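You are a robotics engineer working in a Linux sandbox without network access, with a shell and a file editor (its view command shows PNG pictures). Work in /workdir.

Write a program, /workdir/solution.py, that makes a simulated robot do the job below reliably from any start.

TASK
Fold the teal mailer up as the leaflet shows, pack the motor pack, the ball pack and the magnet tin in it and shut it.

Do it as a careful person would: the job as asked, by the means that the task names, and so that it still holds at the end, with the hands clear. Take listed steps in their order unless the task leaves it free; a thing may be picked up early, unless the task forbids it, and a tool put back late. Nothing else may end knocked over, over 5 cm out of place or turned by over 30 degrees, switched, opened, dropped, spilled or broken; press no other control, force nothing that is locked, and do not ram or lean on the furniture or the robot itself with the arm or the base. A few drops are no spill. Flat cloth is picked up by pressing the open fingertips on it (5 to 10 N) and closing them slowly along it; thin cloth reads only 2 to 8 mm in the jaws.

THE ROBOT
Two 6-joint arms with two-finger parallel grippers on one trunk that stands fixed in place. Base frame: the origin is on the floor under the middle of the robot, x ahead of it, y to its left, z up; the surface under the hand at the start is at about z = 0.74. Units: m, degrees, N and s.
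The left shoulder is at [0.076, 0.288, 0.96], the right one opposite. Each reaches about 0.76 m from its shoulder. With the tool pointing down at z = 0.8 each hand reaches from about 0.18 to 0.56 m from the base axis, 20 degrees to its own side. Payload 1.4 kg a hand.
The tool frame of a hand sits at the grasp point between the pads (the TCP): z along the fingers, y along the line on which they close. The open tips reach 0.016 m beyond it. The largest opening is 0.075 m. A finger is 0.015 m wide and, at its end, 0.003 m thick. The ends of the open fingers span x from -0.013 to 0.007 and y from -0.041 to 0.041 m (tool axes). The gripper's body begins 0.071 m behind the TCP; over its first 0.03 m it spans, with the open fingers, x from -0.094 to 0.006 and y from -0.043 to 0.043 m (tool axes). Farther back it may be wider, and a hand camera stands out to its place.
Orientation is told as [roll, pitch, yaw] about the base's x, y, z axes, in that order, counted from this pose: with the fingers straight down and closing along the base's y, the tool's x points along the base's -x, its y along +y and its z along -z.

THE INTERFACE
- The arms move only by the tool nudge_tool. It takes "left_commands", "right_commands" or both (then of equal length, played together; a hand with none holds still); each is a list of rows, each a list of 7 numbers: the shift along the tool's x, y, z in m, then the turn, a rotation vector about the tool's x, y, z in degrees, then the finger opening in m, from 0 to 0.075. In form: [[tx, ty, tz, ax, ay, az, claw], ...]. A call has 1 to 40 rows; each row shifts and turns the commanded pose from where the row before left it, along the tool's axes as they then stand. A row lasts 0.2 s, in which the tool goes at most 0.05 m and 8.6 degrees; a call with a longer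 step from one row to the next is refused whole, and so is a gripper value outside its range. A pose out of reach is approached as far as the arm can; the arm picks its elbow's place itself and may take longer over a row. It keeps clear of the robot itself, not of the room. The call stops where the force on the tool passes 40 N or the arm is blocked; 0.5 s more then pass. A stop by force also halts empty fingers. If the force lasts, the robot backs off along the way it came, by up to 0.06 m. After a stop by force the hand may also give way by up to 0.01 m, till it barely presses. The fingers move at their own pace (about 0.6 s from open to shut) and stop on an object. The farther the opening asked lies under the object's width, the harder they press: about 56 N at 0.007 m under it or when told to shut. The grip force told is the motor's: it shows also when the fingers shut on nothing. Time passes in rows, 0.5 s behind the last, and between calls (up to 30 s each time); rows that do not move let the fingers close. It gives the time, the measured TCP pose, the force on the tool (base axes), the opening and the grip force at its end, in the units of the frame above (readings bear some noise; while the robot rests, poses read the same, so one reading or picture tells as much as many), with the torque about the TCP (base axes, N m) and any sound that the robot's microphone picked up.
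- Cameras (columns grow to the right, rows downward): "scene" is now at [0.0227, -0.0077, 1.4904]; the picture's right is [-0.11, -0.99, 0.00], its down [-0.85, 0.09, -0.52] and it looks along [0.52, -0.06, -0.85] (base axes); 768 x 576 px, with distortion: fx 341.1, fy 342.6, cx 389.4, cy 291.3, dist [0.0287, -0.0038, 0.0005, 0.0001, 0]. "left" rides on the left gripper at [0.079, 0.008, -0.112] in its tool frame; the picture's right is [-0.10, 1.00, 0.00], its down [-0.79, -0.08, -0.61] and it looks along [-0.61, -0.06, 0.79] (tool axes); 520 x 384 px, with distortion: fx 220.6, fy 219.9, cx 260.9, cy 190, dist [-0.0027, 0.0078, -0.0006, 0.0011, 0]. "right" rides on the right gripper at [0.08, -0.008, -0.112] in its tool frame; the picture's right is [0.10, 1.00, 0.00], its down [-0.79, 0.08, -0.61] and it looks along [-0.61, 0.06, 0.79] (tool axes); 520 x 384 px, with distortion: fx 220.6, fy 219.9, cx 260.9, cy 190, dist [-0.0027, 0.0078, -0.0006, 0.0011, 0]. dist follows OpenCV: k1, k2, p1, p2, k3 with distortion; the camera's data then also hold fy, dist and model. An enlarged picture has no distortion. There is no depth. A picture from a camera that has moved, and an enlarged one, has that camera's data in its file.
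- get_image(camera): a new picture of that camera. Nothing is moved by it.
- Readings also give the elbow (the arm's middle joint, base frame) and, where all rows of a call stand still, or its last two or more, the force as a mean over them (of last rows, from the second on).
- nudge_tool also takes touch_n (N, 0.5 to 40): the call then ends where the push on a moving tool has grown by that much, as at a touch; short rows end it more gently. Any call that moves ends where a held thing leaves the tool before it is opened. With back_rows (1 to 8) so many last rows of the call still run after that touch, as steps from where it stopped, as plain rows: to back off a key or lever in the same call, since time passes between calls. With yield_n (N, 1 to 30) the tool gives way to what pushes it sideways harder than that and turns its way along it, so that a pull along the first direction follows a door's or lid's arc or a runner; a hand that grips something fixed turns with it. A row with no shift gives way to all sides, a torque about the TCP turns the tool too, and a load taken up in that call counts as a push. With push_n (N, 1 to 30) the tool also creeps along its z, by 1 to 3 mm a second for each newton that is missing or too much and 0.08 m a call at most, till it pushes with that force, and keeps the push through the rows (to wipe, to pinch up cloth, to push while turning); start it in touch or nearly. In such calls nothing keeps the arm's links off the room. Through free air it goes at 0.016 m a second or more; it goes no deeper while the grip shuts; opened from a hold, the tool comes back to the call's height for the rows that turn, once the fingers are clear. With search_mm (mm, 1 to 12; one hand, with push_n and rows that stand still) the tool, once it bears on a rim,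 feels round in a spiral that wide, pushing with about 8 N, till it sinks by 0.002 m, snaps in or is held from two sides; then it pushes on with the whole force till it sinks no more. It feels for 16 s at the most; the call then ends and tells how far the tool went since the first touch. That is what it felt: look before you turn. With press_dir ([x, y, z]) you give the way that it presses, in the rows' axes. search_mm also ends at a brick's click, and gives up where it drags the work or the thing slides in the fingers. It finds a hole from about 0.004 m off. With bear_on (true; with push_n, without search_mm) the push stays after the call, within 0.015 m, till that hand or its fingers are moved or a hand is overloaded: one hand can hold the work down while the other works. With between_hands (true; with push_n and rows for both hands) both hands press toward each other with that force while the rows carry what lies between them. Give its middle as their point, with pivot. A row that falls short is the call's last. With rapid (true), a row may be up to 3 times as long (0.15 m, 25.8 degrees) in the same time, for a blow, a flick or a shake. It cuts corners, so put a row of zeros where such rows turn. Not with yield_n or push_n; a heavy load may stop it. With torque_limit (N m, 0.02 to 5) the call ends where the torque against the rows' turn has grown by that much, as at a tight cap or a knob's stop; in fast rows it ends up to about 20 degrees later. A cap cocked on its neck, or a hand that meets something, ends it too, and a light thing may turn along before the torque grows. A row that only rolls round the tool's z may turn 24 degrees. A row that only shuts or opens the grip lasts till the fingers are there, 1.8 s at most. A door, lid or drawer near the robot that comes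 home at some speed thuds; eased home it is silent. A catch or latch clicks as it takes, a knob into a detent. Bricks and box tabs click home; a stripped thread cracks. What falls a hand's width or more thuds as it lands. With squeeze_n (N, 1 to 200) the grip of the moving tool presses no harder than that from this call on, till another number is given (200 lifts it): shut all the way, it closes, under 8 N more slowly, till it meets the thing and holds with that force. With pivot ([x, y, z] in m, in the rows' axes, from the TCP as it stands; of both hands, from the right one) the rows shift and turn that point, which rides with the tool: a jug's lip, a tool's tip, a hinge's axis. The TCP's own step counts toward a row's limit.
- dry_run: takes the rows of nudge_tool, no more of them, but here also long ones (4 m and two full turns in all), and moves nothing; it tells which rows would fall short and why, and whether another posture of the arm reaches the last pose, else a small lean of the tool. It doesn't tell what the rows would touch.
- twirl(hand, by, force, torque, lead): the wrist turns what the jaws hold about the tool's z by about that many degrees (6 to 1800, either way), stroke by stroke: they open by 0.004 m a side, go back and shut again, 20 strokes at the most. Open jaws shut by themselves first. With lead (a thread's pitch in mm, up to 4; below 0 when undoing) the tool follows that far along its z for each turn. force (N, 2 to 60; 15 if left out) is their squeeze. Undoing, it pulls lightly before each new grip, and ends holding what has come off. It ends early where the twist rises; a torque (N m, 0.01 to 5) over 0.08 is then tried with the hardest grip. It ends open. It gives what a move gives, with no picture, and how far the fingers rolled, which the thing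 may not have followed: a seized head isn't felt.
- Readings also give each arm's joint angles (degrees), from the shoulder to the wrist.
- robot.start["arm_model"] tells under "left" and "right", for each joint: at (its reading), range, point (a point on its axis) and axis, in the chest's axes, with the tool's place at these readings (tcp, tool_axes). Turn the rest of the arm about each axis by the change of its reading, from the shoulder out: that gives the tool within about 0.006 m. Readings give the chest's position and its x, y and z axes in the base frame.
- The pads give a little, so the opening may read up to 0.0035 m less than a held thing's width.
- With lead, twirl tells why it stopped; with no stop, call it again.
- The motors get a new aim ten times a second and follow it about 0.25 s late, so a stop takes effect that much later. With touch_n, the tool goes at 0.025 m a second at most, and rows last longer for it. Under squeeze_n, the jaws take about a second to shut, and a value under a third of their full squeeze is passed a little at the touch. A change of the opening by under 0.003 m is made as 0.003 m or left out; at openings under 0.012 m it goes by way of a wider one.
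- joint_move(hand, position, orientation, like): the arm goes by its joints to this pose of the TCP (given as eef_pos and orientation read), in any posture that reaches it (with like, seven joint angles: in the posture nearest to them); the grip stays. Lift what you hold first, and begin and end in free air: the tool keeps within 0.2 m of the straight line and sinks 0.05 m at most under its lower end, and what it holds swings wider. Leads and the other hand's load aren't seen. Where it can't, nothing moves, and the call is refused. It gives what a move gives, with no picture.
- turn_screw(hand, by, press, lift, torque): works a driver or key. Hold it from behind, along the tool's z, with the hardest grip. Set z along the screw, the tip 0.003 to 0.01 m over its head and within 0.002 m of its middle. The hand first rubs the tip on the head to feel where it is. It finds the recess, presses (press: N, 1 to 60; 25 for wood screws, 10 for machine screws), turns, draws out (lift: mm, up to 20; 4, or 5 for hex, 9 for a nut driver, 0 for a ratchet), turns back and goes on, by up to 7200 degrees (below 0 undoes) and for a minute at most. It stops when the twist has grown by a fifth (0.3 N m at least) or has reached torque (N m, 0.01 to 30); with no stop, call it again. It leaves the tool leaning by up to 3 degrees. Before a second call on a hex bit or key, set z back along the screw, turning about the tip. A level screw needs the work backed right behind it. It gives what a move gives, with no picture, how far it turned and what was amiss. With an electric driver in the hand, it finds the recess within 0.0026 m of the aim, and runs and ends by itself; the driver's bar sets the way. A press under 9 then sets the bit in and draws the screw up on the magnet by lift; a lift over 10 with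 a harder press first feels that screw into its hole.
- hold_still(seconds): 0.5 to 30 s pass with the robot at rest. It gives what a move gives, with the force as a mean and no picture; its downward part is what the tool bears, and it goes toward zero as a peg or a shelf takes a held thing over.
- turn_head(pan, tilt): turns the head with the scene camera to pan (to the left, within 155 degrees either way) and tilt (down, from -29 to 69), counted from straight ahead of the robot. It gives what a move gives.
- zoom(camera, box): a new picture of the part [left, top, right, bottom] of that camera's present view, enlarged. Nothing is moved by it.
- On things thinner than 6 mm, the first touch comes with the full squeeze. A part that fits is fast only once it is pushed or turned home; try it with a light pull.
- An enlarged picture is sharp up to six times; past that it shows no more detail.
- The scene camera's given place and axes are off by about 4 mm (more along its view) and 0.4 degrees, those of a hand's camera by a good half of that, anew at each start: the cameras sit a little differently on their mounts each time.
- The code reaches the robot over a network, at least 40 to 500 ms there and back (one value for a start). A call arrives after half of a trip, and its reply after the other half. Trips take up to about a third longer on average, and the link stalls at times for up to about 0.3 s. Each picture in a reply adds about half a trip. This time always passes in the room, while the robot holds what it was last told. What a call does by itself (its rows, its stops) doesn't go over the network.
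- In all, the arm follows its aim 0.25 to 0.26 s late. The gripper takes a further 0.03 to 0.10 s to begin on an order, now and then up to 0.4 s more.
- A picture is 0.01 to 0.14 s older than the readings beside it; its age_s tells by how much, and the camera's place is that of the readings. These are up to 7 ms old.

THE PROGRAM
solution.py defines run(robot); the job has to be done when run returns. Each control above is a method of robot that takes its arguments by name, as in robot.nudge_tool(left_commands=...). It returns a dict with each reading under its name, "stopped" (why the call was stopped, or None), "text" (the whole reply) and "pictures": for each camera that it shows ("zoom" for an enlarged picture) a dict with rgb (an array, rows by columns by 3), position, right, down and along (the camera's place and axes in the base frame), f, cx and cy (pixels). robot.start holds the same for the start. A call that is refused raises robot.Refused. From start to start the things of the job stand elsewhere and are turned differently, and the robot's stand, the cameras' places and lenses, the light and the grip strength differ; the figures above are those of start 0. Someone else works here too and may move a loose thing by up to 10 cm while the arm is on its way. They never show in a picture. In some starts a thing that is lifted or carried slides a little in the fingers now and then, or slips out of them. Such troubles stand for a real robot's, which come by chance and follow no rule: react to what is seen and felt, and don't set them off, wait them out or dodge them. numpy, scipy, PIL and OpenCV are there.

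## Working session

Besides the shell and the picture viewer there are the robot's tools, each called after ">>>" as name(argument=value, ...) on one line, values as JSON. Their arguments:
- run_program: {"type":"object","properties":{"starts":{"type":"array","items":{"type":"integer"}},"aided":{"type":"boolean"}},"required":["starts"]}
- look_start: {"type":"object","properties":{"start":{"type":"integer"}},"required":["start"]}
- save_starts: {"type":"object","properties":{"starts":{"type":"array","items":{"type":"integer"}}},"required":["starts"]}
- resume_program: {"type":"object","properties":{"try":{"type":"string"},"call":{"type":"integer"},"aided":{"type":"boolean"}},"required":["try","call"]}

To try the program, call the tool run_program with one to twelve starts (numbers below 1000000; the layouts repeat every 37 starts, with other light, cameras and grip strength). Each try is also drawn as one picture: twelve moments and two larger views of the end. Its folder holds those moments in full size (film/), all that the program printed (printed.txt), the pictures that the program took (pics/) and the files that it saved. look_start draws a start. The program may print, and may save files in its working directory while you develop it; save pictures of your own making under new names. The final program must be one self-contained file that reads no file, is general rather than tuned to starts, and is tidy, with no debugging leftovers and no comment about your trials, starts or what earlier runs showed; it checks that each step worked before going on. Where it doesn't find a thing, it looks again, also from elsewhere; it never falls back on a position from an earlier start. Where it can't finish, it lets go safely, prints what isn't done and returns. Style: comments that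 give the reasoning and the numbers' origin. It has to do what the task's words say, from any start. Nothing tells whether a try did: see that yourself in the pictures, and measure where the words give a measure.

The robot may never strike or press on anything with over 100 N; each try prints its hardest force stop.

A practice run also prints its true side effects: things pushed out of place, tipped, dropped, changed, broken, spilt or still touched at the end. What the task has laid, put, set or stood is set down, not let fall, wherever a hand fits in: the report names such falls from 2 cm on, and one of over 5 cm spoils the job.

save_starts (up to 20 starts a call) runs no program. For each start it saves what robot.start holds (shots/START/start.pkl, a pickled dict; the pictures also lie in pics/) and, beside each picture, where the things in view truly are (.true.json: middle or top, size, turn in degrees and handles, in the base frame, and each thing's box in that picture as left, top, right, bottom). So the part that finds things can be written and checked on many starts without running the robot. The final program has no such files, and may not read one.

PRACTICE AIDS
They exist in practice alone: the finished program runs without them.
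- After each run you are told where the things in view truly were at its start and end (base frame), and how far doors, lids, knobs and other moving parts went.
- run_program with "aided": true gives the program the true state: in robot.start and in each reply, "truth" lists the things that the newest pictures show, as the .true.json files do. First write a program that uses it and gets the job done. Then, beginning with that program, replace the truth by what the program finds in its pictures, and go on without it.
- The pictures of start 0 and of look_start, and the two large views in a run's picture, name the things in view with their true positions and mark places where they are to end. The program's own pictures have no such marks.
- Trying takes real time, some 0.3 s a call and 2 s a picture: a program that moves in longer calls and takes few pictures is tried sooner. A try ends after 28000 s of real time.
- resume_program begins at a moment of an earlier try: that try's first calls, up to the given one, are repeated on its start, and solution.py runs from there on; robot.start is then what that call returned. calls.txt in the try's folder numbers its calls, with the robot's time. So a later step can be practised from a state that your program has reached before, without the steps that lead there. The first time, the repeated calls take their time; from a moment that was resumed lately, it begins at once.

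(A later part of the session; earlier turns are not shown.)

```bash
cd /workdir; cat src/c_track.py src/c_u_things.py src/d_rig.py; cat mk
```

```text
NAMES = list(PANELS)


def card_rim():
    """Samples of every line at which teal may end, the panel of each, and which are cut edges and which print."""
    rims = [rim_samples(PANELS[name][3], 4) for name in NAMES]
    printed = rim_samples(np.array(both_sides([(71, 128.8), (76.7, 134.5), (76.7, 208), (71, 213.8)])), 4)
    rim = np.concatenate(rims + [printed * [[1], [1], [-1]]])   # the white frame on the outside of the lid
    owner = np.concatenate([np.full(len(r), i) for i, r in enumerate(rims)] + [np.full(len(printed), NAMES.index('lid'))])
    cut = ~np.any([in_panel(name, rim[:, 0] + .5 * rim[:, 2]) for name in NAMES], 0)
    return rim, owner, cut, np.arange(len(rim)) >= len(rim) - len(printed)


RIM, OWNER, IS_CUT, IS_PRINT = card_rim()


def carried_by(name):
    """Which rim samples move when that panel's crease is folded."""
    moves = OWNER == NAMES.index(name)
    for child in NAMES:
        if PANELS[child][0] == name:
            moves = moves | carried_by(child)
    return moves


def first_hit(frames, eye, points):
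    """How far before each point the line of sight meets the card (mm); -inf where it never does."""
    ahead = np.full(len(points), -np.inf)
    for name, F in zip(NAMES, frames):
        start, ray = place(inv(F), eye), (points - eye) @ F[:3, :3]
        t = (np.clip(start[2], 0, CARD) - start[2]) / np.where(ray[:, 2] == 0, 1e-9, ray[:, 2])
        hit = in_panel(name, start + t[:, None] * ray) & (t > 0)
        ahead[hit] = np.maximum(ahead, (1 - t) * np.linalg.norm(ray, axis=1))[hit]
    return ahead


class Edges:
    """Fits the folded card to one picture, by the places where teal ends: its outline, and its dark cut edges."""

    def __init__(self, view):
        self.view, self.eye = view, view.pose[:3, 3]
        rgb = cv2.GaussianBlur(view.rgb.astype(np.float32), (0, 0), .7)
        chroma = tealness(rgb) / (rgb.sum(-1) / 3 + 25)   # the same in shadow and in light
        self.level = np.median(chroma[chroma > .25]) if (chroma > .25).any() else 1.
        self.teal = np.clip(chroma / self.level, 0, 1)
        grey = ((np.abs(chroma) < .25 * self.level) & (rgb.max(-1) < 130)).astype(np.uint8)   # the grippers
        self.blocked = cv2.dilate(cv2.morphologyEx(grey, cv2.MORPH_OPEN, np.ones((11, 11), np.uint8)), np.ones((5, 5), np.uint8))
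        self.scale = view.lens['f'] / self.eye[2] * .85   # pixels per mm

    def rim(self, box, folds):
        """The frames of the panels, and the rim's samples on the faces that are turned to the camera."""
        frames = box @ np.array(list(panel_frames(folds).values()))
        upper = np.einsum('ni,ni->n', self.eye - frames[:, :3, 3], frames[:, :3, 2]) > CARD / 2
        samples = np.einsum('nij,nkj->nki', frames[OWNER, :3, :3], RIM)
        samples[:, 0] += frames[OWNER, :3, 3] + CARD * (upper[OWNER] & ~IS_PRINT)[:, None] * frames[OWNER, :3, 2]
        return frames, samples

    def search(self, box, folds, reach, among=True):
        """The samples that ought to show as an edge, their normals in the picture, how far along these an edge is
        (pixels), and whether it clearly is."""
        frames, samples = self.rim(box, folds)
        u = self.view.pixels(samples[:, 0])
        chosen = np.flatnonzero(among & self.view.inside(u, 6))
        chosen = chosen[self.blocked[tuple(u[chosen, ::-1].astype(int).T)] == 0]
        points, along, outward = samples[chosen].transpose(1, 0, 2)
        back = (self.eye - points) / np.linalg.norm(self.eye - points, axis=1)[:, None]
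        across = np.cross(along, back)
        size = np.linalg.norm(across, axis=1)
        across *= (np.sign(np.sum(across * outward, 1)) / (size + 1e-9))[:, None]
        hidden = first_hit(frames, self.eye, points + 2 * across), first_hit(frames, self.eye, points - outward)
        cut_shows = IS_CUT[chosen] & (np.sum(outward * back, 1) > .45)
        shows = (size > .4) & (np.maximum(*hidden) < 2.5) & (cut_shows | IS_PRINT[chosen] | np.isinf(hidden[0]))
        chosen, points, along = chosen[shows], points[shows], along[shows]
        normal = (self.view.pixels(points + .1 * along) - u[chosen])[:, ::-1] * [1, -1]
        normal *= np.sign(np.sum(normal * (self.view.pixels(points + .1 * across[shows]) - u[chosen]), 1))[:, None]
        normal /= np.linalg.norm(normal, axis=1)[:, None] + 1e-12
        return (chosen, normal, *edge_offsets(self.teal, u[chosen], normal, reach * self.scale, 1., self.blocked))

    def support(self, box, folds, among=True, reach=1.5):
        """How many samples lie on an edge, and how many ought to."""
        _, _, offset, clear = self.search(box, folds, reach + 1, among)
        return np.sum(clear * np.exp(-(offset / (reach * self.scale)) ** 2)), len(offset)

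    def fit(self, box, folds, spreads, reaches):
        """Refines the box's place and the angles of the creases in spreads, which tells how far off each may be."""
        def state(x):
            return on_table(*x[:3]), {**folds, **dict(zip(spreads, x[3:]))}

        def pixels(x, chosen):
            return self.view.pixels(self.rim(*state(x))[1][chosen, 0])

        start = np.r_[table_pose(box), [folds[name] for name in spreads]]
        x, prior = start, 10 / np.r_[20, 20, 8, list(spreads.values())] ** 2
        for reach in reaches:
            chosen, normal, offset, clear = self.search(*state(x), reach)
            u = pixels(x, chosen)
            J = np.stack([np.sum((pixels(x + .01 * e, chosen) - u) * normal, 1) / .01 for e in np.eye(len(x))], 1) / self.scale
            offset, weight = offset / self.scale, clear * 1.
            stiff = prior * (1 + reach)
            for _ in range(6):
                step = np.linalg.solve(J.T @ (J * weight[:, None]) + np.diag(stiff), J.T @ (weight * offset) + stiff * (start - x) / (1 + reach))
                weight = clear / (1 + ((offset - J @ step) / (reach / 4 + .2)) ** 2) ** 2
            x = x + step
        return state(x)

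    def scan(self, box, folds, name, low, high):
        """The angle of that crease at which most of what it carries lies on edges."""
        among = carried_by(name)
        lever = np.ptp(RIM[among, 0] @ np.cross(PANELS[name][1], EZ))

        def score(angle):
            found, due = self.support(box, {**folds, name: angle}, among, 2.5)
            return found - .25 * due
        return max([folds[name], *np.arange(low, high, np.degrees(3 / lever))], key=score)


# What is to be packed, in the task's order: its hues, its size, and its X in the box. The tin goes last, between
# the packs, as the fingers need room on both sides of what they set down.
Thing = namedtuple('Thing', 'name hues size slot')
THINGS = [Thing('motor pack', (203, 255), (62, 34, 18), -50), Thing('ball pack', (-25, 15), (70, 30, 17), 51),
          Thing('magnet tin', (95, 152), (42, 42, 17), 1)]
LABEL = 18.   # radius of the green label on the tin
Seen = namedtuple('Seen', 'place bearing width misfit')


def hue_and_saturation(rgb):
    hsv = cv2.cvtColor(rgb, cv2.COLOR_RGB2HSV_FULL).astype(np.float32)
    return (hsv[..., 0] * 360 / 256 + 60) % 360 - 60, hsv[..., 1] * (hsv[..., 2] > 25)


def is_round(thing):
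    return thing.size[0] == thing.size[1]


def shapes(thing):
    """The widths at which a thing may lie, each with the corners of what shows in its colour."""
    length, width, height = thing.size
    if is_round(thing):
        return [(width, np.array([(LABEL * cosd(a), LABEL * sind(a), height) for a in range(0, 360, 15)]))]
    return [(w, np.array([(x * length / 2, y * w / 2, z) for x in (-1, 1) for y in (-1, 1) for z in (0, h)]))
            for w, h in ((width, height), (height, width))]


def find_thing(view, thing, floor=0.):
    """Fits the thing's outline to the largest patch of its colour within reach. None where there is no such patch."""
    hue, saturation = hue_and_saturation(cv2.GaussianBlur(view.rgb, (0, 0), .5))
    mask = ((hue > thing.hues[0]) & (hue < thing.hues[1]) & (saturation > 60)).astype(np.uint8)
    if is_round(thing):
        mask = cv2.morphologyEx(mask, cv2.MORPH_OPEN, np.ones((3, 3), np.uint8))   # the rim of teal on wood is greenish
    _, patches, stats, middles = cv2.connectedComponentsWithStats(cv2.morphologyEx(mask, cv2.MORPH_CLOSE, np.ones((5, 5), np.uint8)))
    for patch in 1 + np.argsort(-stats[1:, cv2.CC_STAT_AREA])[:20]:
        guess = view.on_plane(middles[patch], floor + 12)
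        scale = view.lens['f'] / ((guess - view.pose[:3, 3]) @ view.pose[:3, 2])   # pixels per mm
        if 150 < guess[0] < 760 and abs(guess[1]) < 680 and stats[patch, cv2.CC_STAT_AREA] > 150 * scale ** 2:
            break
    else:
        return None
    pixels = np.argwhere(patches == patch)[:, ::-1]
    directions = np.array([(cosd(a), sind(a)) for a in range(0, 360, 10)]).T
    extent = (pixels @ directions).max(0) + .5

    def misfit(x, corners):
        u = view.pixels(place(frame(turn(EZ * x[2]), (x[0], x[1], floor)), corners))
        return np.r_[((u @ directions).max(0) - extent) / scale, 1e-4 * x[2]]

    found = []
    for rank, (width, corners) in enumerate(shapes(thing)):
        for bearing in (0, 60, 120):
            fit = least_squares(misfit, [*guess[:2], bearing], args=(corners,), loss='soft_l1', max_nfev=40)
            found.append(Seen(fit.x[:2], fit.x[2] % 180, width, np.sqrt(np.mean(fit.fun ** 2)) + rank))
    return min(found, key=lambda seen: seen.misfit)


def table_limits(view, box):
    """The x of the table's front edge, and that of the first thing that stands behind the blank."""
    xs, ys = np.arange(130, 900, 2.), np.arange(-300, 301, 5.)
    hue, saturation = hue_and_saturation(cv2.blur(view.from_above(xs, ys, 0), (1, 3)))
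    wood = (hue > 15) & (hue < 55) & (saturation > 70)
    grey = cv2.morphologyEx((saturation < .5 * np.median(saturation[wood])).astype(np.uint8), cv2.MORPH_OPEN, np.ones((4, 3), np.uint8)) > 0
    wood = cv2.morphologyEx(wood.astype(np.uint8), cv2.MORPH_OPEN, np.ones((7, 3), np.uint8)) > 0
    first = wood.argmax(0)
    bare = wood.any(0) & grey[np.maximum(first - 4, 0), np.arange(len(ys))]   # elsewhere the blank hides the edge
    behind_blank = grey[:, np.abs(ys) < 110].any(1) & (xs > box[0, 3] + 150)
    return np.median(xs[first[bare if bare.any() else wood.any(0)]]), xs[behind_blank.argmax() if behind_blank.any() else -1]


class Trouble(Exception):
    """A step went wrong."""


class Way:
    """A frame for the fingertips to reach, the opening there (mm), the force they are to exert (N), the mm per row."""

    def __init__(self, T, gap=0., force=(0, 0, 0), pace=35.):
        self.T, self.gap, self.force, self.pace = T, gap, np.array(force, float), pace

    def shifted(self, by, pace=35.):
        return Way(frame(p=by) @ self.T, self.gap, self.force, pace)

    def seen_from(self, box, mirror=False):
        T, force = (mirrored(self.T), self.force * [-1, 1, 1]) if mirror else (self.T, self.force)
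        return Way(box @ T, self.gap, box[:3, :3] @ force, self.pace)


class Rig:
    """Moves the arms in true table coordinates, and keeps track of what the robot was told."""
    STIFFNESS = np.array([4.5, 6., 4.5, .27, .27, .2])   # N m per degree between a joint's aim and its place
    FRICTION = np.array([1., 1., 1., .06, .06, .06])     # N m
    FLEX = .1                                            # mm per N that the links bend, unseen by the motors
    SEEDS = np.array([[20, 40, 80, 40, 90, 0], [20, 40, 80, 40, 90, 80], [20, 40, 80, 40, 90, -80], [0, 20, 130, -40, 70, 0.]])

    def __init__(self, robot):
        self.robot, self.reply = robot, robot.start
        self.arms = {hand: Arm(robot.start, hand) for hand in HANDS}
        self.mount = {hand: inv(self.arms[hand].read(self.reply)) @ View(robot.start['pictures'][hand]).told for hand in HANDS}
        self.sent = {hand: self.arms[hand].read(self.reply) for hand in HANDS}
        self.adrift = set(HANDS)   # hands whose commanded pose is only known roughly
        self.posture, self.goal, self.clicks = {}, {}, 0
        for hand in HANDS:
            self.adopt(hand, self.opening(hand))

    def joints(self, hand):
        """The joint angles now; the pose reading is finer than the rounded angles."""
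        arm = self.arms[hand]
        return arm.solve(arm.read(self.reply), arm.joints(self.reply), margin=-2)[0]

    def where(self, hand):
        return self.arms[hand].tip(self.joints(hand), self.arms[hand].error)

    def opening(self, hand):
        return self.reply[hand + '_opening'] * 1000

    def load(self, hand):
        return np.array(self.reply[hand + '_wrist_force'])

    def felt(self, hand):
        """The force that the fingertips exert, from how far each joint lags its aim. Across the tool it is good to
        half a newton, as the wrist has little friction; along the tool only to some newtons."""
        arm, q = self.arms[hand], self.joints(hand)
        torque = (arm.solve(self.sent[hand], q, margin=-2)[0] - q) * self.STIFFNESS
        lever = np.degrees(arm.jacobian(q)[1][:3].T) / 1000
        return np.linalg.lstsq(lever / self.FRICTION[:, None], torque / self.FRICTION, rcond=None)[0]

    def adopt(self, hand, gap):
        """Goes on from where the hand is."""
        self.posture[hand], self.goal[hand] = self.joints(hand), Way(self.where(hand), gap)

    def reach(self, hand, T):
        """Joint angles that bring the fingertips to T, or None."""
        arm = self.arms[hand]
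        for seed in [self.posture[hand], *self.SEEDS]:
            q, miss = arm.solve(T, seed, arm.error)
            if miss < .5:
                return q
        return None

    def comfort(self, hand, T):
        """Degrees that the joint nearest to its limit has left at T; the elbow is not to be near straight or shut."""
        q, limits = self.reach(hand, T), self.arms[hand].limits
        return -99 if q is None else min(*(q - limits[:, 0]), *(limits[:, 1] - q), 160 - q[2], q[2] - 20)

    def passing(self, hand, A, B):
        """Frames that the hand takes on its way from A to B; None for an end that is out of reach."""
        arm, q0, q1 = self.arms[hand], self.reach(hand, A), self.reach(hand, B)
        if q0 is None or q1 is None:
            return [None]
        return [frame(arm.tip(q0 + (q1 - q0) * t, arm.error)[:3, :3], between(A, B, t)[:3, 3]) for t in np.linspace(0, 1, 16)]

    def track(self, hand, ways):
        """Commanded frames and openings, row by row: the tips go straight while the wrist turns joint by joint."""
        arm, out = self.arms[hand], []
        for way in ways:
            last, q0, q1 = self.goal[hand], self.posture[hand], self.reach(hand, way.T)
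            if q1 is None:
                raise Trouble(f'the {hand} hand cannot reach {way.T[:3, 3].round()}')
            p0, p1 = arm.tip(q0, arm.error)[:3, 3], way.T[:3, 3]
            count = int(max(np.linalg.norm(p1 - p0) / way.pace, np.abs(q1 - q0).max() / 8, apart(last.T, way.T)[1] / 7.5) - 1e-3) + 1
            for t in np.arange(1, count + 1) / count:
                q, force = q0 + (q1 - q0) * t, last.force + (way.force - last.force) * t
                T = frame(arm.tip(q, arm.error)[:3, :3], p0 + (p1 - p0) * t + self.FLEX * force)
                q = arm.solve(T, q, arm.error)[0]
                torque = np.degrees(arm.jacobian(q)[1][:3].T @ force) / 1000
                out.append((arm.tip(q + torque / self.STIFFNESS), way.gap))
            self.goal[hand], self.posture[hand] = way, q1
        return out

    def rows(self, steps):
        """These steps, cut to the robot's limits for a row: the number of the step, and each hand's frame and opening."""
        rows, sent = [], dict(self.sent)
        for number, step in enumerate(steps):
            whole = np.array([row(sent[hand], T, gap) for hand, (T, gap) in step.items()])
            parts = int(max(np.linalg.norm(whole[:, :3], axis=1).max() / .047, np.linalg.norm(whole[:, 3:6], axis=1).max() / 8.4)) + 1
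            rows += [(number, {hand: (between(sent[hand], T, (k + 1) / parts), gap) for hand, (T, gap) in step.items()}) for k in range(parts)]
            sent.update({hand: T for hand, (T, _) in step.items()})
        return rows

    def send(self, rows, options):
        commands, sent = {}, dict(self.sent)
        for _, aims in rows:
            for hand, (T, gap) in aims.items():
                commands.setdefault(hand + '_commands', []).append(row(sent[hand], T, gap))
                sent[hand] = T
        self.reply = self.robot.nudge_tool(**commands, **options)
        self.sent = sent
        self.clicks += ''.join(re.findall('heard:.*', self.reply['text'])).count('click')

    def move(self, plans, carrying=False, **options):
        """Plays lists of ways, one for each hand that is to move."""
        gaps = {hand: self.goal[hand].gap for hand in plans}
        tracks = {hand: self.track(hand, ways) for hand, ways in plans.items()}
        steps = [{hand: track[min(i, len(track) - 1)] for hand, track in tracks.items()} for i in range(max(map(len, tracks.values())))]
        rows = self.rows(steps)
        while rows:
            self.send(rows[:40], options)
            lost = re.search(r'stopped in row (\d+).*left the tool', self.reply['text'], re.S)
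            short = re.search(r'row (\d+): .*short by ([\d.]+) m and ([\d.]+) degrees', self.reply['text'])
            if not (short or self.reply['stopped']):
                rows = rows[40:]
                continue
            resting = {hand: (self.sent[hand], self.goal[hand].gap) for hand in HANDS if hand not in plans and not short}
            for hand in (*plans, *resting):   # after a stop the robot aims both hands at where they are
                self.sent[hand] = self.arms[hand].read(self.reply)
                self.adrift.add(hand)
            # Card that slides out from between the fingers counts as a lost thing, and a row that falls a little
            # short ends the call; in both cases the move just goes on.
            if lost and not carrying:
                steps = steps[rows[min(int(lost[1]), len(rows)) - 1][0]:]
                if resting:
                    self.send(self.rows([resting]), {})
            elif short and float(short[2]) < .012 and float(short[3]) < 4:
                steps = steps[rows[min(int(short[1]), len(rows)) - 1][0] + 1:]
            else:
                for hand in plans:
                    self.adopt(hand, min(gaps[hand], self.goal[hand].gap))
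                raise Trouble(self.reply['stopped'] or 'a pose was out of reach')
            rows = self.rows(steps)

    def jaws(self, hand, gap, squeeze=200):
        """Sets the opening, with the hand at rest."""
        self.move({hand: [Way(self.goal[hand].T, gap, self.goal[hand].force)]}, squeeze_n=squeeze)

    def jump(self, hand, T):
        """Lets the robot find its own way to T through free air; this also pins down its commanded pose anew."""
        q = self.reach(hand, T)
        told = self.arms[hand].tip(q)
        self.reply = self.robot.joint_move(
            hand=hand, position=((told[:3, 3] - TIP * told[:3, 2] + TABLE * EZ) / 1000).tolist(),
            orientation=Rotation.from_matrix(told[:3, :3] @ DOWN).as_euler('xyz', degrees=True).tolist())
        self.sent[hand], self.posture[hand], self.goal[hand] = told, q, Way(T, self.goal[hand].gap)
        self.adrift.discard(hand)

    def rest(self, seconds=.5):
        self.reply = self.robot.hold_still(seconds=seconds)
#!/bin/bash
# mk [state file or -] [regex of the step to stop before] [file with exp(s)]
cd /workdir; { cat src/[a-y]_*.py dev/dev.py $3; if [ -n "$1" ] && [ "$1" != - ]; then echo "STATE='$(cat $1)'"; else echo "STATE=None"; fi; echo "STOP='$2'"; } > solution.py; python3 -c "import ast;ast.parse(open('/workdir/solution.py').read())"
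```

```bash
cd /workdir; cat src/f_ways.py; cat src/i_pack.py
```

```text
# Ways are written in the box's frame for the right hand; the left one mirrors them. The stances were chosen with the
# arm's model, so that fingers, gripper, camera and wrist clear the card and the joints stay off their limits.
CORNER = np.array([6., 0, 0])   # of the fingertip, on the camera's side: it is lowest when the hand leans that way


def thickness(depth):
    """Of one finger, this far from its tip."""
    return np.interp(depth, [0, 26, 71], [1.9, 6.5, 24])


def finger_points():
    """The edges of one finger near its end, in tool axes with its inner face at y = 0."""
    depth = np.arange(0, 60.)
    return np.concatenate([np.c_[x + 0 * depth, y + 0 * depth, -depth] for x in (6, -5 - .95 * depth) for y in (0, thickness(depth))])


FINGER = finger_points()


def at(R, point, tip=(0, 0, 0)):
    """Frame with axes R that brings this place of the fingertip (tool axes) to the point."""
    return frame(R, np.asarray(point, float) - R @ np.asarray(tip, float))


def leaning(x, y, camera):
    """The stance in which the hand leans by so many degrees toward the box's X and Y."""
    return stance(np.hypot(x, y), np.degrees(np.arctan2(y, x)), camera)


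def keyed(keys, angle):
    """The stance at this angle of a crease, from rows of an angle and the three numbers of leaning()."""
    keys = np.array(keys, float)
    return leaning(*[np.interp(angle, keys[:, 0], keys[:, i]) for i in (1, 2, 3)])


def through(keys, count):
    """So many rows, evenly spread over the given ones."""
    return np.array([np.interp(np.linspace(0, len(keys) - 1, count), range(len(keys)), key) for key in zip(*keys)]).T


def ramp(T, gap, first, last, rows=4):
    """Ways that stay at T while the force changes."""
    return [Way(T, gap, force) for force in np.linspace(first, last, rows + 1)[1:]]


def pressing(T, force, gap=0., high=50):
    """Down onto T. The tips touch before the force grows, or the soft wrist would swing them aside."""
    return [Way(frame(p=z * EZ) @ T, gap, pace=pace) for z, pace in ((high, 35), (6, 20), (-2, 4))] + ramp(T, gap, -4 * EZ, -force * EZ, 5)


def lifting(T, force, gap=0., high=50):
    return ramp(T, gap, -force * EZ, 0 * EZ, 3) + [Way(frame(p=z * EZ) @ T, gap, pace=pace) for z, pace in ((6, 4), (high, 35))]


def withdrawn(way, by):
    return Way(way.T @ frame(p=-by * EZ), way.gap)


def behind(folds, name, R, point, sink=0.):
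    """The frame at which the shut fingers just touch a panel's outer face, their tips by that point of it or lower."""
    F = panel_frames(folds)[name]
    T = frame(R, place(F, (*point, 0)) - sink * EZ)
    local = place(inv(F) @ T, np.r_[FINGER, FINGER * [1, -1, 1]])
    return frame(p=-F[:3, 2] * local[in_panel(name, local), 2].max()) @ T


def pushing(folds, name, angle, R, point, force, clear=0., drag=0.):
    """Pushes on the outer face of a panel that stands at this angle, or stays clear of it by so much. Drag is the
    share of the push that friction is to add downward."""
    folds = {**folds, name: angle}
    normal = panel_frames(folds)[name][:3, 2]
    return Way(frame(p=-clear * normal) @ behind(folds, name, R, point), force=force * (normal - drag * EZ), pace=12)


def pinch(point, bearing, side=1):
    """Fingers on both faces of the flat blank, pointing along that bearing."""
    z = np.array([cosd(bearing), sind(bearing), 0])
    return frame(np.c_[np.cross(-side * EZ, z), -side * EZ, z], (*point, CARD / 2))


def front_edge(folds):
    """The lower rim of the blank's front edge, right of the notch."""
    return place(panel_frames(folds)['front'], (30, -116.7, 0))


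WALL_STANCES = {'front': [(70, 33, -2, 0), (110, 28, -10, -10), (150, 20, -20, -20)],
                'back': [(45, 52, -14, 0), (80, 45, -8, 0), (122, 38, 15, 0), (130, 33, 16, -5), (152, 20, 14, -15)]}


def wall_way(wall, angle, r, torque, sink=0., drag=0.):
    """Pushes a wall, or the lid that goes on from it, r mm from its crease with that torque (N mm). With drag the
    push is turned downward, so that friction on the table takes it and the blank does not slide."""
    push = torque / r
    folds = {wall: angle, 'lid': push * max(r - 63, 0) / 23}   # the lid's fresh crease gives a degree for 23 N mm
    name = wall if r < 63 else 'lid' if r < 168 else 'tuck'
    normal = panel_frames(folds)[name][:3, 2]
    way = unit(normal - drag * EZ)
    T = behind(folds, name, keyed(WALL_STANCES[wall], angle), (35, -54 - r) if wall == 'front' else (15, 54 + r), sink)
    return Way(T, force=push * way / (way @ normal), pace=20)


# The back ear starts out behind the wall, under the wing: the hand swings it out with its camera turned away.
EAR_STANCES = {'front': [(-28, 45, -9, 0), (90, 47, -13, 0), (120, 45, -5, 0), (148, 35, 10, 8)],
               'behind': [(-30, 52, -10, -90), (30, 50, -20, -100), (60, 46, -28, -112), (105, 44, -36, -120)],
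               'back': [(30, 50, -30, 10), (60, 42, -27, 2), (90, 32, -25, 0), (120, 32, -22, 0), (148, 35, -26, -4)]}
SIDE_STANCES = [(0, 52, -8, 275), (45, 50, -10, 272), (90, 35, -18, 270), (130, 22, -24, 270), (180, 8, -28, 270), (215, 0, -33, 270)]
OUTSIDE = 99.8   # X of a standing side wall's outer face
SIDE_CREASES = ('outer', 'top', 'inner')


def rolled(angle):
    """A side flap's creases when they add up to this angle: the outer wall goes first, the other two share the rest."""
    outer = min(90., angle - min(angle, 15) * .9)
    return outer, (angle - outer) / 2, (angle - outer) / 2


def side_way(creases):
    """Rolls the side flap on from these angles. Past 180 degrees in all, the open jaws are astride the wall and
    draw the flap in."""
    angle, folds = sum(creases), {'right ' + name: a for name, a in zip(SIDE_CREASES, creases)}
    R, F = keyed(SIDE_STANCES, angle), panel_frames(folds)['right inner']
    force = np.interp(angle, [0, 25, 100, 125, 180, 230, 270], [.5, 1.8, 1.8, 4, 4, 3, 0]) * F[:3, 2]
    if angle <= 180:
        gap = np.interp(angle, [120, 170], [0, 62])
        return Way(behind(folds, 'right inner', R, (212, -6)) @ frame(p=gap / 2 * np.sign(R[0, 1]) * EY), gap, force, pace=10)
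    inner, outer = place(F, (212, -6, 0)), OUTSIDE + np.interp(angle, [180, 195, 225], [10, 8, 0])
    return Way(frame(R, ((outer + inner[0]) / 2, -6, inner[2] + 2)), outer - inner[0], force * [0, 0, 1], pace=6)


def outer_way(angle):
    """With the jaws wide open, the outer fingertip pushes the side's outer wall up to this angle."""
    R = keyed(SIDE_STANCES, np.interp(angle, [45, 90], [0, 110]))
    return Way(behind({'right outer': angle}, 'right outer', R, (150, -10)) @ frame(p=37.5 * np.sign(-R[0, 1]) * EY), 75, pace=10)


def astride(gap, z):
    """Jaws astride the side wall, the outer fingertip on its outer face."""
    return Way(frame(keyed(SIDE_STANCES, 270), (OUTSIDE - gap / 2, -6, z)), gap, pace=6)


ON_TUCK, ON_LID = (10, 222 + 40, 0), (10, 222 - 32, 0)   # where the two fingertips bear while the lid is shut


def corner_way(lid, tuck, gap, lean, on_tuck=0., on_lid=0., about_lid=False):
    """Jaws astride the corner of lid and tuck, pushing on each with so many newtons. The front fingertip is on the
    tuck, or the rear one on the lid."""
    F = panel_frames({'back': 90, 'lid': lid, 'tuck': tuck})
    R = turn(EX * lean) @ stance(38, 0, 0)
    T = at(R, place(F['lid'], ON_LID), (6, -gap / 2, 0)) if about_lid else at(R, place(F['tuck'], ON_TUCK), (6, gap / 2, 0))
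    return Way(T, gap, on_tuck * F['tuck'][:3, 2] + on_lid * F['lid'][:3, 2], pace=5)


def corner_grip(tuck):
    """The opening, and the lean at an upright lid, with which both fingertips touch."""
    F = panel_frames({'back': 90, 'tuck': tuck})
    span = place(F['tuck'], ON_TUCK) - place(F['lid'], ON_LID)
    return np.linalg.norm(span), np.degrees(np.arctan2(-span[2], -span[1]))


# Balls that cover the hand from the middle of the fingers up, in tool axes from the tips: x, y, z, radius.
HAND = np.array([(-12, y, -42, 16) for y in (-30, 30)] + [(x, y, -92, 18) for x in (-80, -44, -8) for y in (-32, 32)]
                + [(40, 0, -118, 12), (85, 0, -137, 26), (-44, 0, -140, 34), (-44, 0, -190, 44)], float)
ROBOT = [(np.eye(4), (-100, -135, -700), (158, 135, 105)), (np.eye(4), (-100, -360, 130), (122, 360, 450))]   # trunk, shoulders


def standing(box):
    """Blocks that cover the box and its upright lid with the wings."""
    return [(box, (-100, -56, 0), (100, 56, 65)), (box, (-142, 45, 0), (142, 65, 232))]


def clearance(T, blocks):
    """How far the hand at T stays from blocks, each given by a frame and two corners."""
    gaps = []
    for F, low, high in blocks:
        local = place(inv(F) @ T, HAND[:, :3])
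        gaps.append(np.linalg.norm(local - np.clip(local, low, high), axis=1) - HAND[:, 3])
    return np.min(gaps)


LEAN = 32.   # toward the robot while a thing is set into the box, or the wrist would land on the upright lid
SURE = 4.5   # mm by which an outline may miss the thing's patch; one that is partly hidden misses by more
LOOKOUTS = [(300, -40, 150), (420, -40, 150), (380, 80, 150), (230, 100, 170), (200, -60, 170), (90, -70, 270)]


class Packer(Folder):
    """Finds, moves and packs the things."""

    def __init__(self, robot):
        super().__init__(robot)
        self.seen = {}        # where the things lie that are not yet packed
        self.packed = {}

    def in_box(self, seen):
        return len(self.latched) == 2 and (np.abs(place(inv(self.box), (*seen.place, 0))[:2]) < (88, 52)).all()

    def search(self, thing):
        """Looks for a thing with the hand cameras, from above the parts of the table that the head cannot see."""
        for hand in sorted(HANDS, key=lambda hand: SIDE[hand] * thing.slot):
            for point in LOOKOUTS:
                self.go({hand: [Way(frame(stance(10, 0, 300), point))]}, base=BENCH)
                seen = find_thing(self.eyes.whole(hand), thing)
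                if seen is not None and seen.misfit < SURE:
                    self.park()
                    return seen
            self.park()
        raise Trouble(f'the {thing.name} is not to be seen')

    def find_things(self):
        """With the hands parked: each thing is found in the whole picture, and then measured in a close-up."""
        whole = self.eyes.whole('scene')
        self.seen, self.packed = {}, {}
        for thing in THINGS:
            seen = find_thing(whole, thing)
            if seen is not None:
                around = np.array([(*(seen.place + by), 0) for by in (-60, 60)])
                seen = find_thing(self.eyes.close_up(around), thing, CARD * self.in_box(seen))
            if seen is None or seen.misfit > SURE and not self.in_box(seen):
                seen = self.search(thing)
            (self.packed if self.in_box(seen) else self.seen)[thing] = seen

    def survey(self):
        self.let_go()
        self.park()
        self.look()
        self.find_things()

    def room(self, point):
        """How far a point of the table stays from what the blank and the hands sweep while it is folded."""
        if len(self.latched) == 2:
            return np.linalg.norm(np.maximum(np.abs(place(inv(self.box), (*point, 0))[:2]) - (100, 56), 0))
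        here, flat = table_pose(self.box), table_pose(self.flat_place())
        boxes = [on_table(*pose) for pose in np.linspace(here, flat, 6)]
        swept = [place(box, FLAT_RIM[:, 0]) for box in boxes]
        swept += [place(STAND, [(x, y, 0) for x in range(-290, 291, 10) for y in range(-70, 61, 10)])]
        return np.linalg.norm(np.concatenate(swept)[:, :2] - point, axis=1).min()

    def in_the_way(self):
        return [thing for thing, seen in self.seen.items() if self.room(seen.place) < thing.size[0] / 2 + 10]

    def ease(self, hand, T, thing):
        """How well that hand can work at T: the least of its joints' margins (degrees) and its clearances (mm)."""
        others = [(frame(p=(*seen.place, 0)), (-30, -30, 0), (30, 30, 12)) for other, seen in self.seen.items() if other != thing]
        ease = clearance(T, self.blocks() + others)
        return ease if ease < 0 else min(ease, self.rig.comfort(hand, T), self.rig.comfort(hand, frame(p=70 * EZ) @ T))

    @staticmethod
    def grasp(point, bearing, lean):
        """Fingers across a thing whose length lies along that bearing of the table, their tips 3 mm off the table."""
        T = at(stance(lean, bearing, bearing), (0, 0, 3), CORNER)
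        T[:2, 3] = point
        return T

    def best_grasp(self, thing, seen, leans):
        """The ease, the hand, the bearing and the lean of the best grasp."""
        bearings = range(0, 360, 20) if is_round(thing) else (seen.bearing, seen.bearing + 180)
        hands = [hand for hand in HANDS if SIDE[hand] * seen.place[1] < 60]
        return max((min(self.ease(hand, self.grasp(seen.place, bearing, lean), thing), 25), hand, bearing, lean)
                   for hand in hands for bearing in bearings for lean in leans)

    def pick(self, thing, hand, bearing, lean):
        """Takes a thing, after a look from close by: it may have been moved while the arm was on its way."""
        seen = self.seen[thing]
        T, gap = self.grasp(seen.place, bearing, lean), seen.width + 26
        self.go_round(hand, Way(frame(p=60 * EZ) @ T, gap))
        now = find_thing(self.eyes.whole(hand), thing)
        if now is None or np.linalg.norm(now.place - seen.place) > 12 or (abs(sind(now.bearing - seen.bearing)) > .25 and not is_round(thing)):
            raise Trouble(f'the {thing.name} is not where it was')
        T = self.grasp((seen.place + now.place) / 2, bearing, lean)
        self.rig.move({hand: [Way(frame(p=25 * EZ) @ T, gap), Way(T, gap, pace=10)]})
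        self.rig.jaws(hand, 0, 25)   # firm enough for 100 g, and harmless to card
        if abs(self.rig.opening(hand) - seen.width) > 5:
            raise Trouble(f'the {thing.name} is not between the fingers')
        del self.seen[thing]
        return T

    def set_down(self, hand, ways, T):
        """Carries the held thing along the ways and lowers it till it bears; the fingers open just enough."""
        try:
            self.rig.move({hand: ways + [Way(frame(p=z * EZ) @ T, pace=pace) for z, pace in ((10, 15), (-1, 4))]}, carrying=True)
        except Trouble:
            if apart(self.rig.where(hand), T)[0] > 12:   # a thing that has slid down in the fingers bears a little early
                raise
        gap = self.rig.opening(hand) + 8
        if gap < 20:
            raise Trouble('the thing has slipped out of the fingers')
        self.rig.jaws(hand, gap)
        return gap

    def carry(self, hand, start, ways, end):
        """Takes the held thing from start to end. If the hand is stopped, it is put back rather than let fall."""
        lifted = frame(p=28 * EZ) @ start
        ways = [Way(lifted, pace=8)] + self.route(hand, lifted, ways[0]) + ways[1:]
        try:
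            return self.set_down(hand, ways, end)
        except Trouble:
            if self.rig.opening(hand) > 12:
                here = self.rig.where(hand)[:2, 3]
                nearest = np.argmin([np.linalg.norm(way.T[:2, 3] - here) for way in ways])
                self.set_down(hand, ways[nearest::-1], start)
            raise

    def way_aside(self, thing):
        """The nearest free spot from which a thing can be taken for packing, and the way to get it there: the ease,
        the hand, the grasp's bearing and lean, the spot, and the bearing there."""
        seen = self.seen[thing]
        grasps = [self.best_grasp(thing, seen, [lean]) for lean in (LEAN, 16, 0)]
        spots = [(x, y * np.sign(seen.place[1])) for x in np.arange(self.table_edge + 70, 570, 30) for y in range(200, 450, 30)]
        best = (-np.inf,)
        for spot in sorted(spots, key=lambda spot: np.linalg.norm(spot - seen.place)):
            if self.room(spot) < 70 or any(np.linalg.norm(spot - other.place) < 100 for t, other in self.seen.items() if t != thing):
                continue
            for ease, hand, bearing, lean in grasps:
                for new in (180 - 15 * SIDE[hand] * k for k in (0, 2, -1)):
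                    laid, taken = (self.grasp(spot, new, end) for end in (lean, LEAN))
                    least = min(ease, self.ease(hand, laid, thing), self.ease(hand, taken, thing), clearance(taken, standing(STAND)))
                    best = max(best, (least, hand, bearing, lean, spot, new))
            if best[0] >= min(12, max(grasps)[0]):
                break
        return best

    def move_aside(self, thing):
        """Lays a thing where it is out of the way. If the lid keeps the hand from it, the box first makes room."""
        ease, *way = self.way_aside(thing)
        if ease < 5 and self.latched:
            hand = 'left' if self.seen[thing].place[1] > 0 else 'right'
            self.hold_front(hand, stand=frame(p=SIDE[hand] * 90 * EY) @ STAND)
            self.survey()
            ease, *way = self.way_aside(thing)
        if ease < 2:
            raise Trouble(f'the {thing.name} cannot be reached')
        hand, bearing, lean, spot, new = way
        start, end = self.pick(thing, hand, bearing, lean), self.grasp(spot, new, lean)
        gap = self.carry(hand, start, [Way(frame(p=28 * EZ) @ end, pace=20)], end)
        self.rig.move({hand: [Way(frame(p=z * EZ) @ end, gap, pace=pace) for z, pace in ((25, 10), (70, 35))]})
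        self.go_round(hand, parked(hand))
        self.park()
        self.find_things()

    def free_slot(self, thing):
        """The X and the height at which a thing is set into the box: its own place, unless another thing has got
        there; then the nearest free one, or else on top."""
        spans = []
        for other, seen in self.packed.items():
            bearing = seen.bearing - table_pose(self.box)[2]
            half = (seen.width * abs(cosd(bearing)) + other.size[0] * abs(sind(bearing))) / 2
            spans.append((place(inv(self.box), (*seen.place, 0))[0], seen.width / 2 if is_round(other) else half))
        for x in sorted(range(-50, 52), key=lambda x: abs(x - thing.slot)):
            if all(abs(x - middle) > half + self.seen[thing].width / 2 + 5 for middle, half in spans):   # 5: a fingertip
                return x, CARD
        return min(spans, key=lambda span: abs(span[0]))[0].clip(-50, 50), CARD + max(other.size[2] for other in self.packed)

    def pack(self, thing):
        ease, hand, bearing, _ = self.best_grasp(thing, self.seen[thing], [LEAN])
        if ease < 6:
            return self.move_aside(thing)
        slot, floor = self.free_slot(thing)
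        start = self.pick(thing, hand, bearing, LEAN)
        # Next to a side wall the hand rolls inward, as the fingers are thick at the height of the wall's top.
        roll = -8 * slot / 50
        T = frame(turn(EY * roll), (slot, 0, CARD + abs(roll) * .3)) @ self.grasp((0, 0), 270, LEAN)
        beside = [Way(frame(p=(SIDE[hand] * x - slot, -8, z)) @ T, pace=25) for x, z in ((215, 28), (170, 85))]
        above = Way(frame(p=(-slot * .15, -4, 80)) @ T, pace=20)
        T = frame(p=(floor - CARD) * EZ) @ T
        gap = self.carry(hand, start, [way.seen_from(self.box) for way in beside + [above]], self.box @ T)
        out = [Way(frame(p=(-slot * .05, 0, 25)) @ T, gap, pace=10), Way(above.T, gap).shifted((0, -6, 30))]
        self.rig.move({hand: [way.seen_from(self.box) for way in out]})
        self.survey()
```

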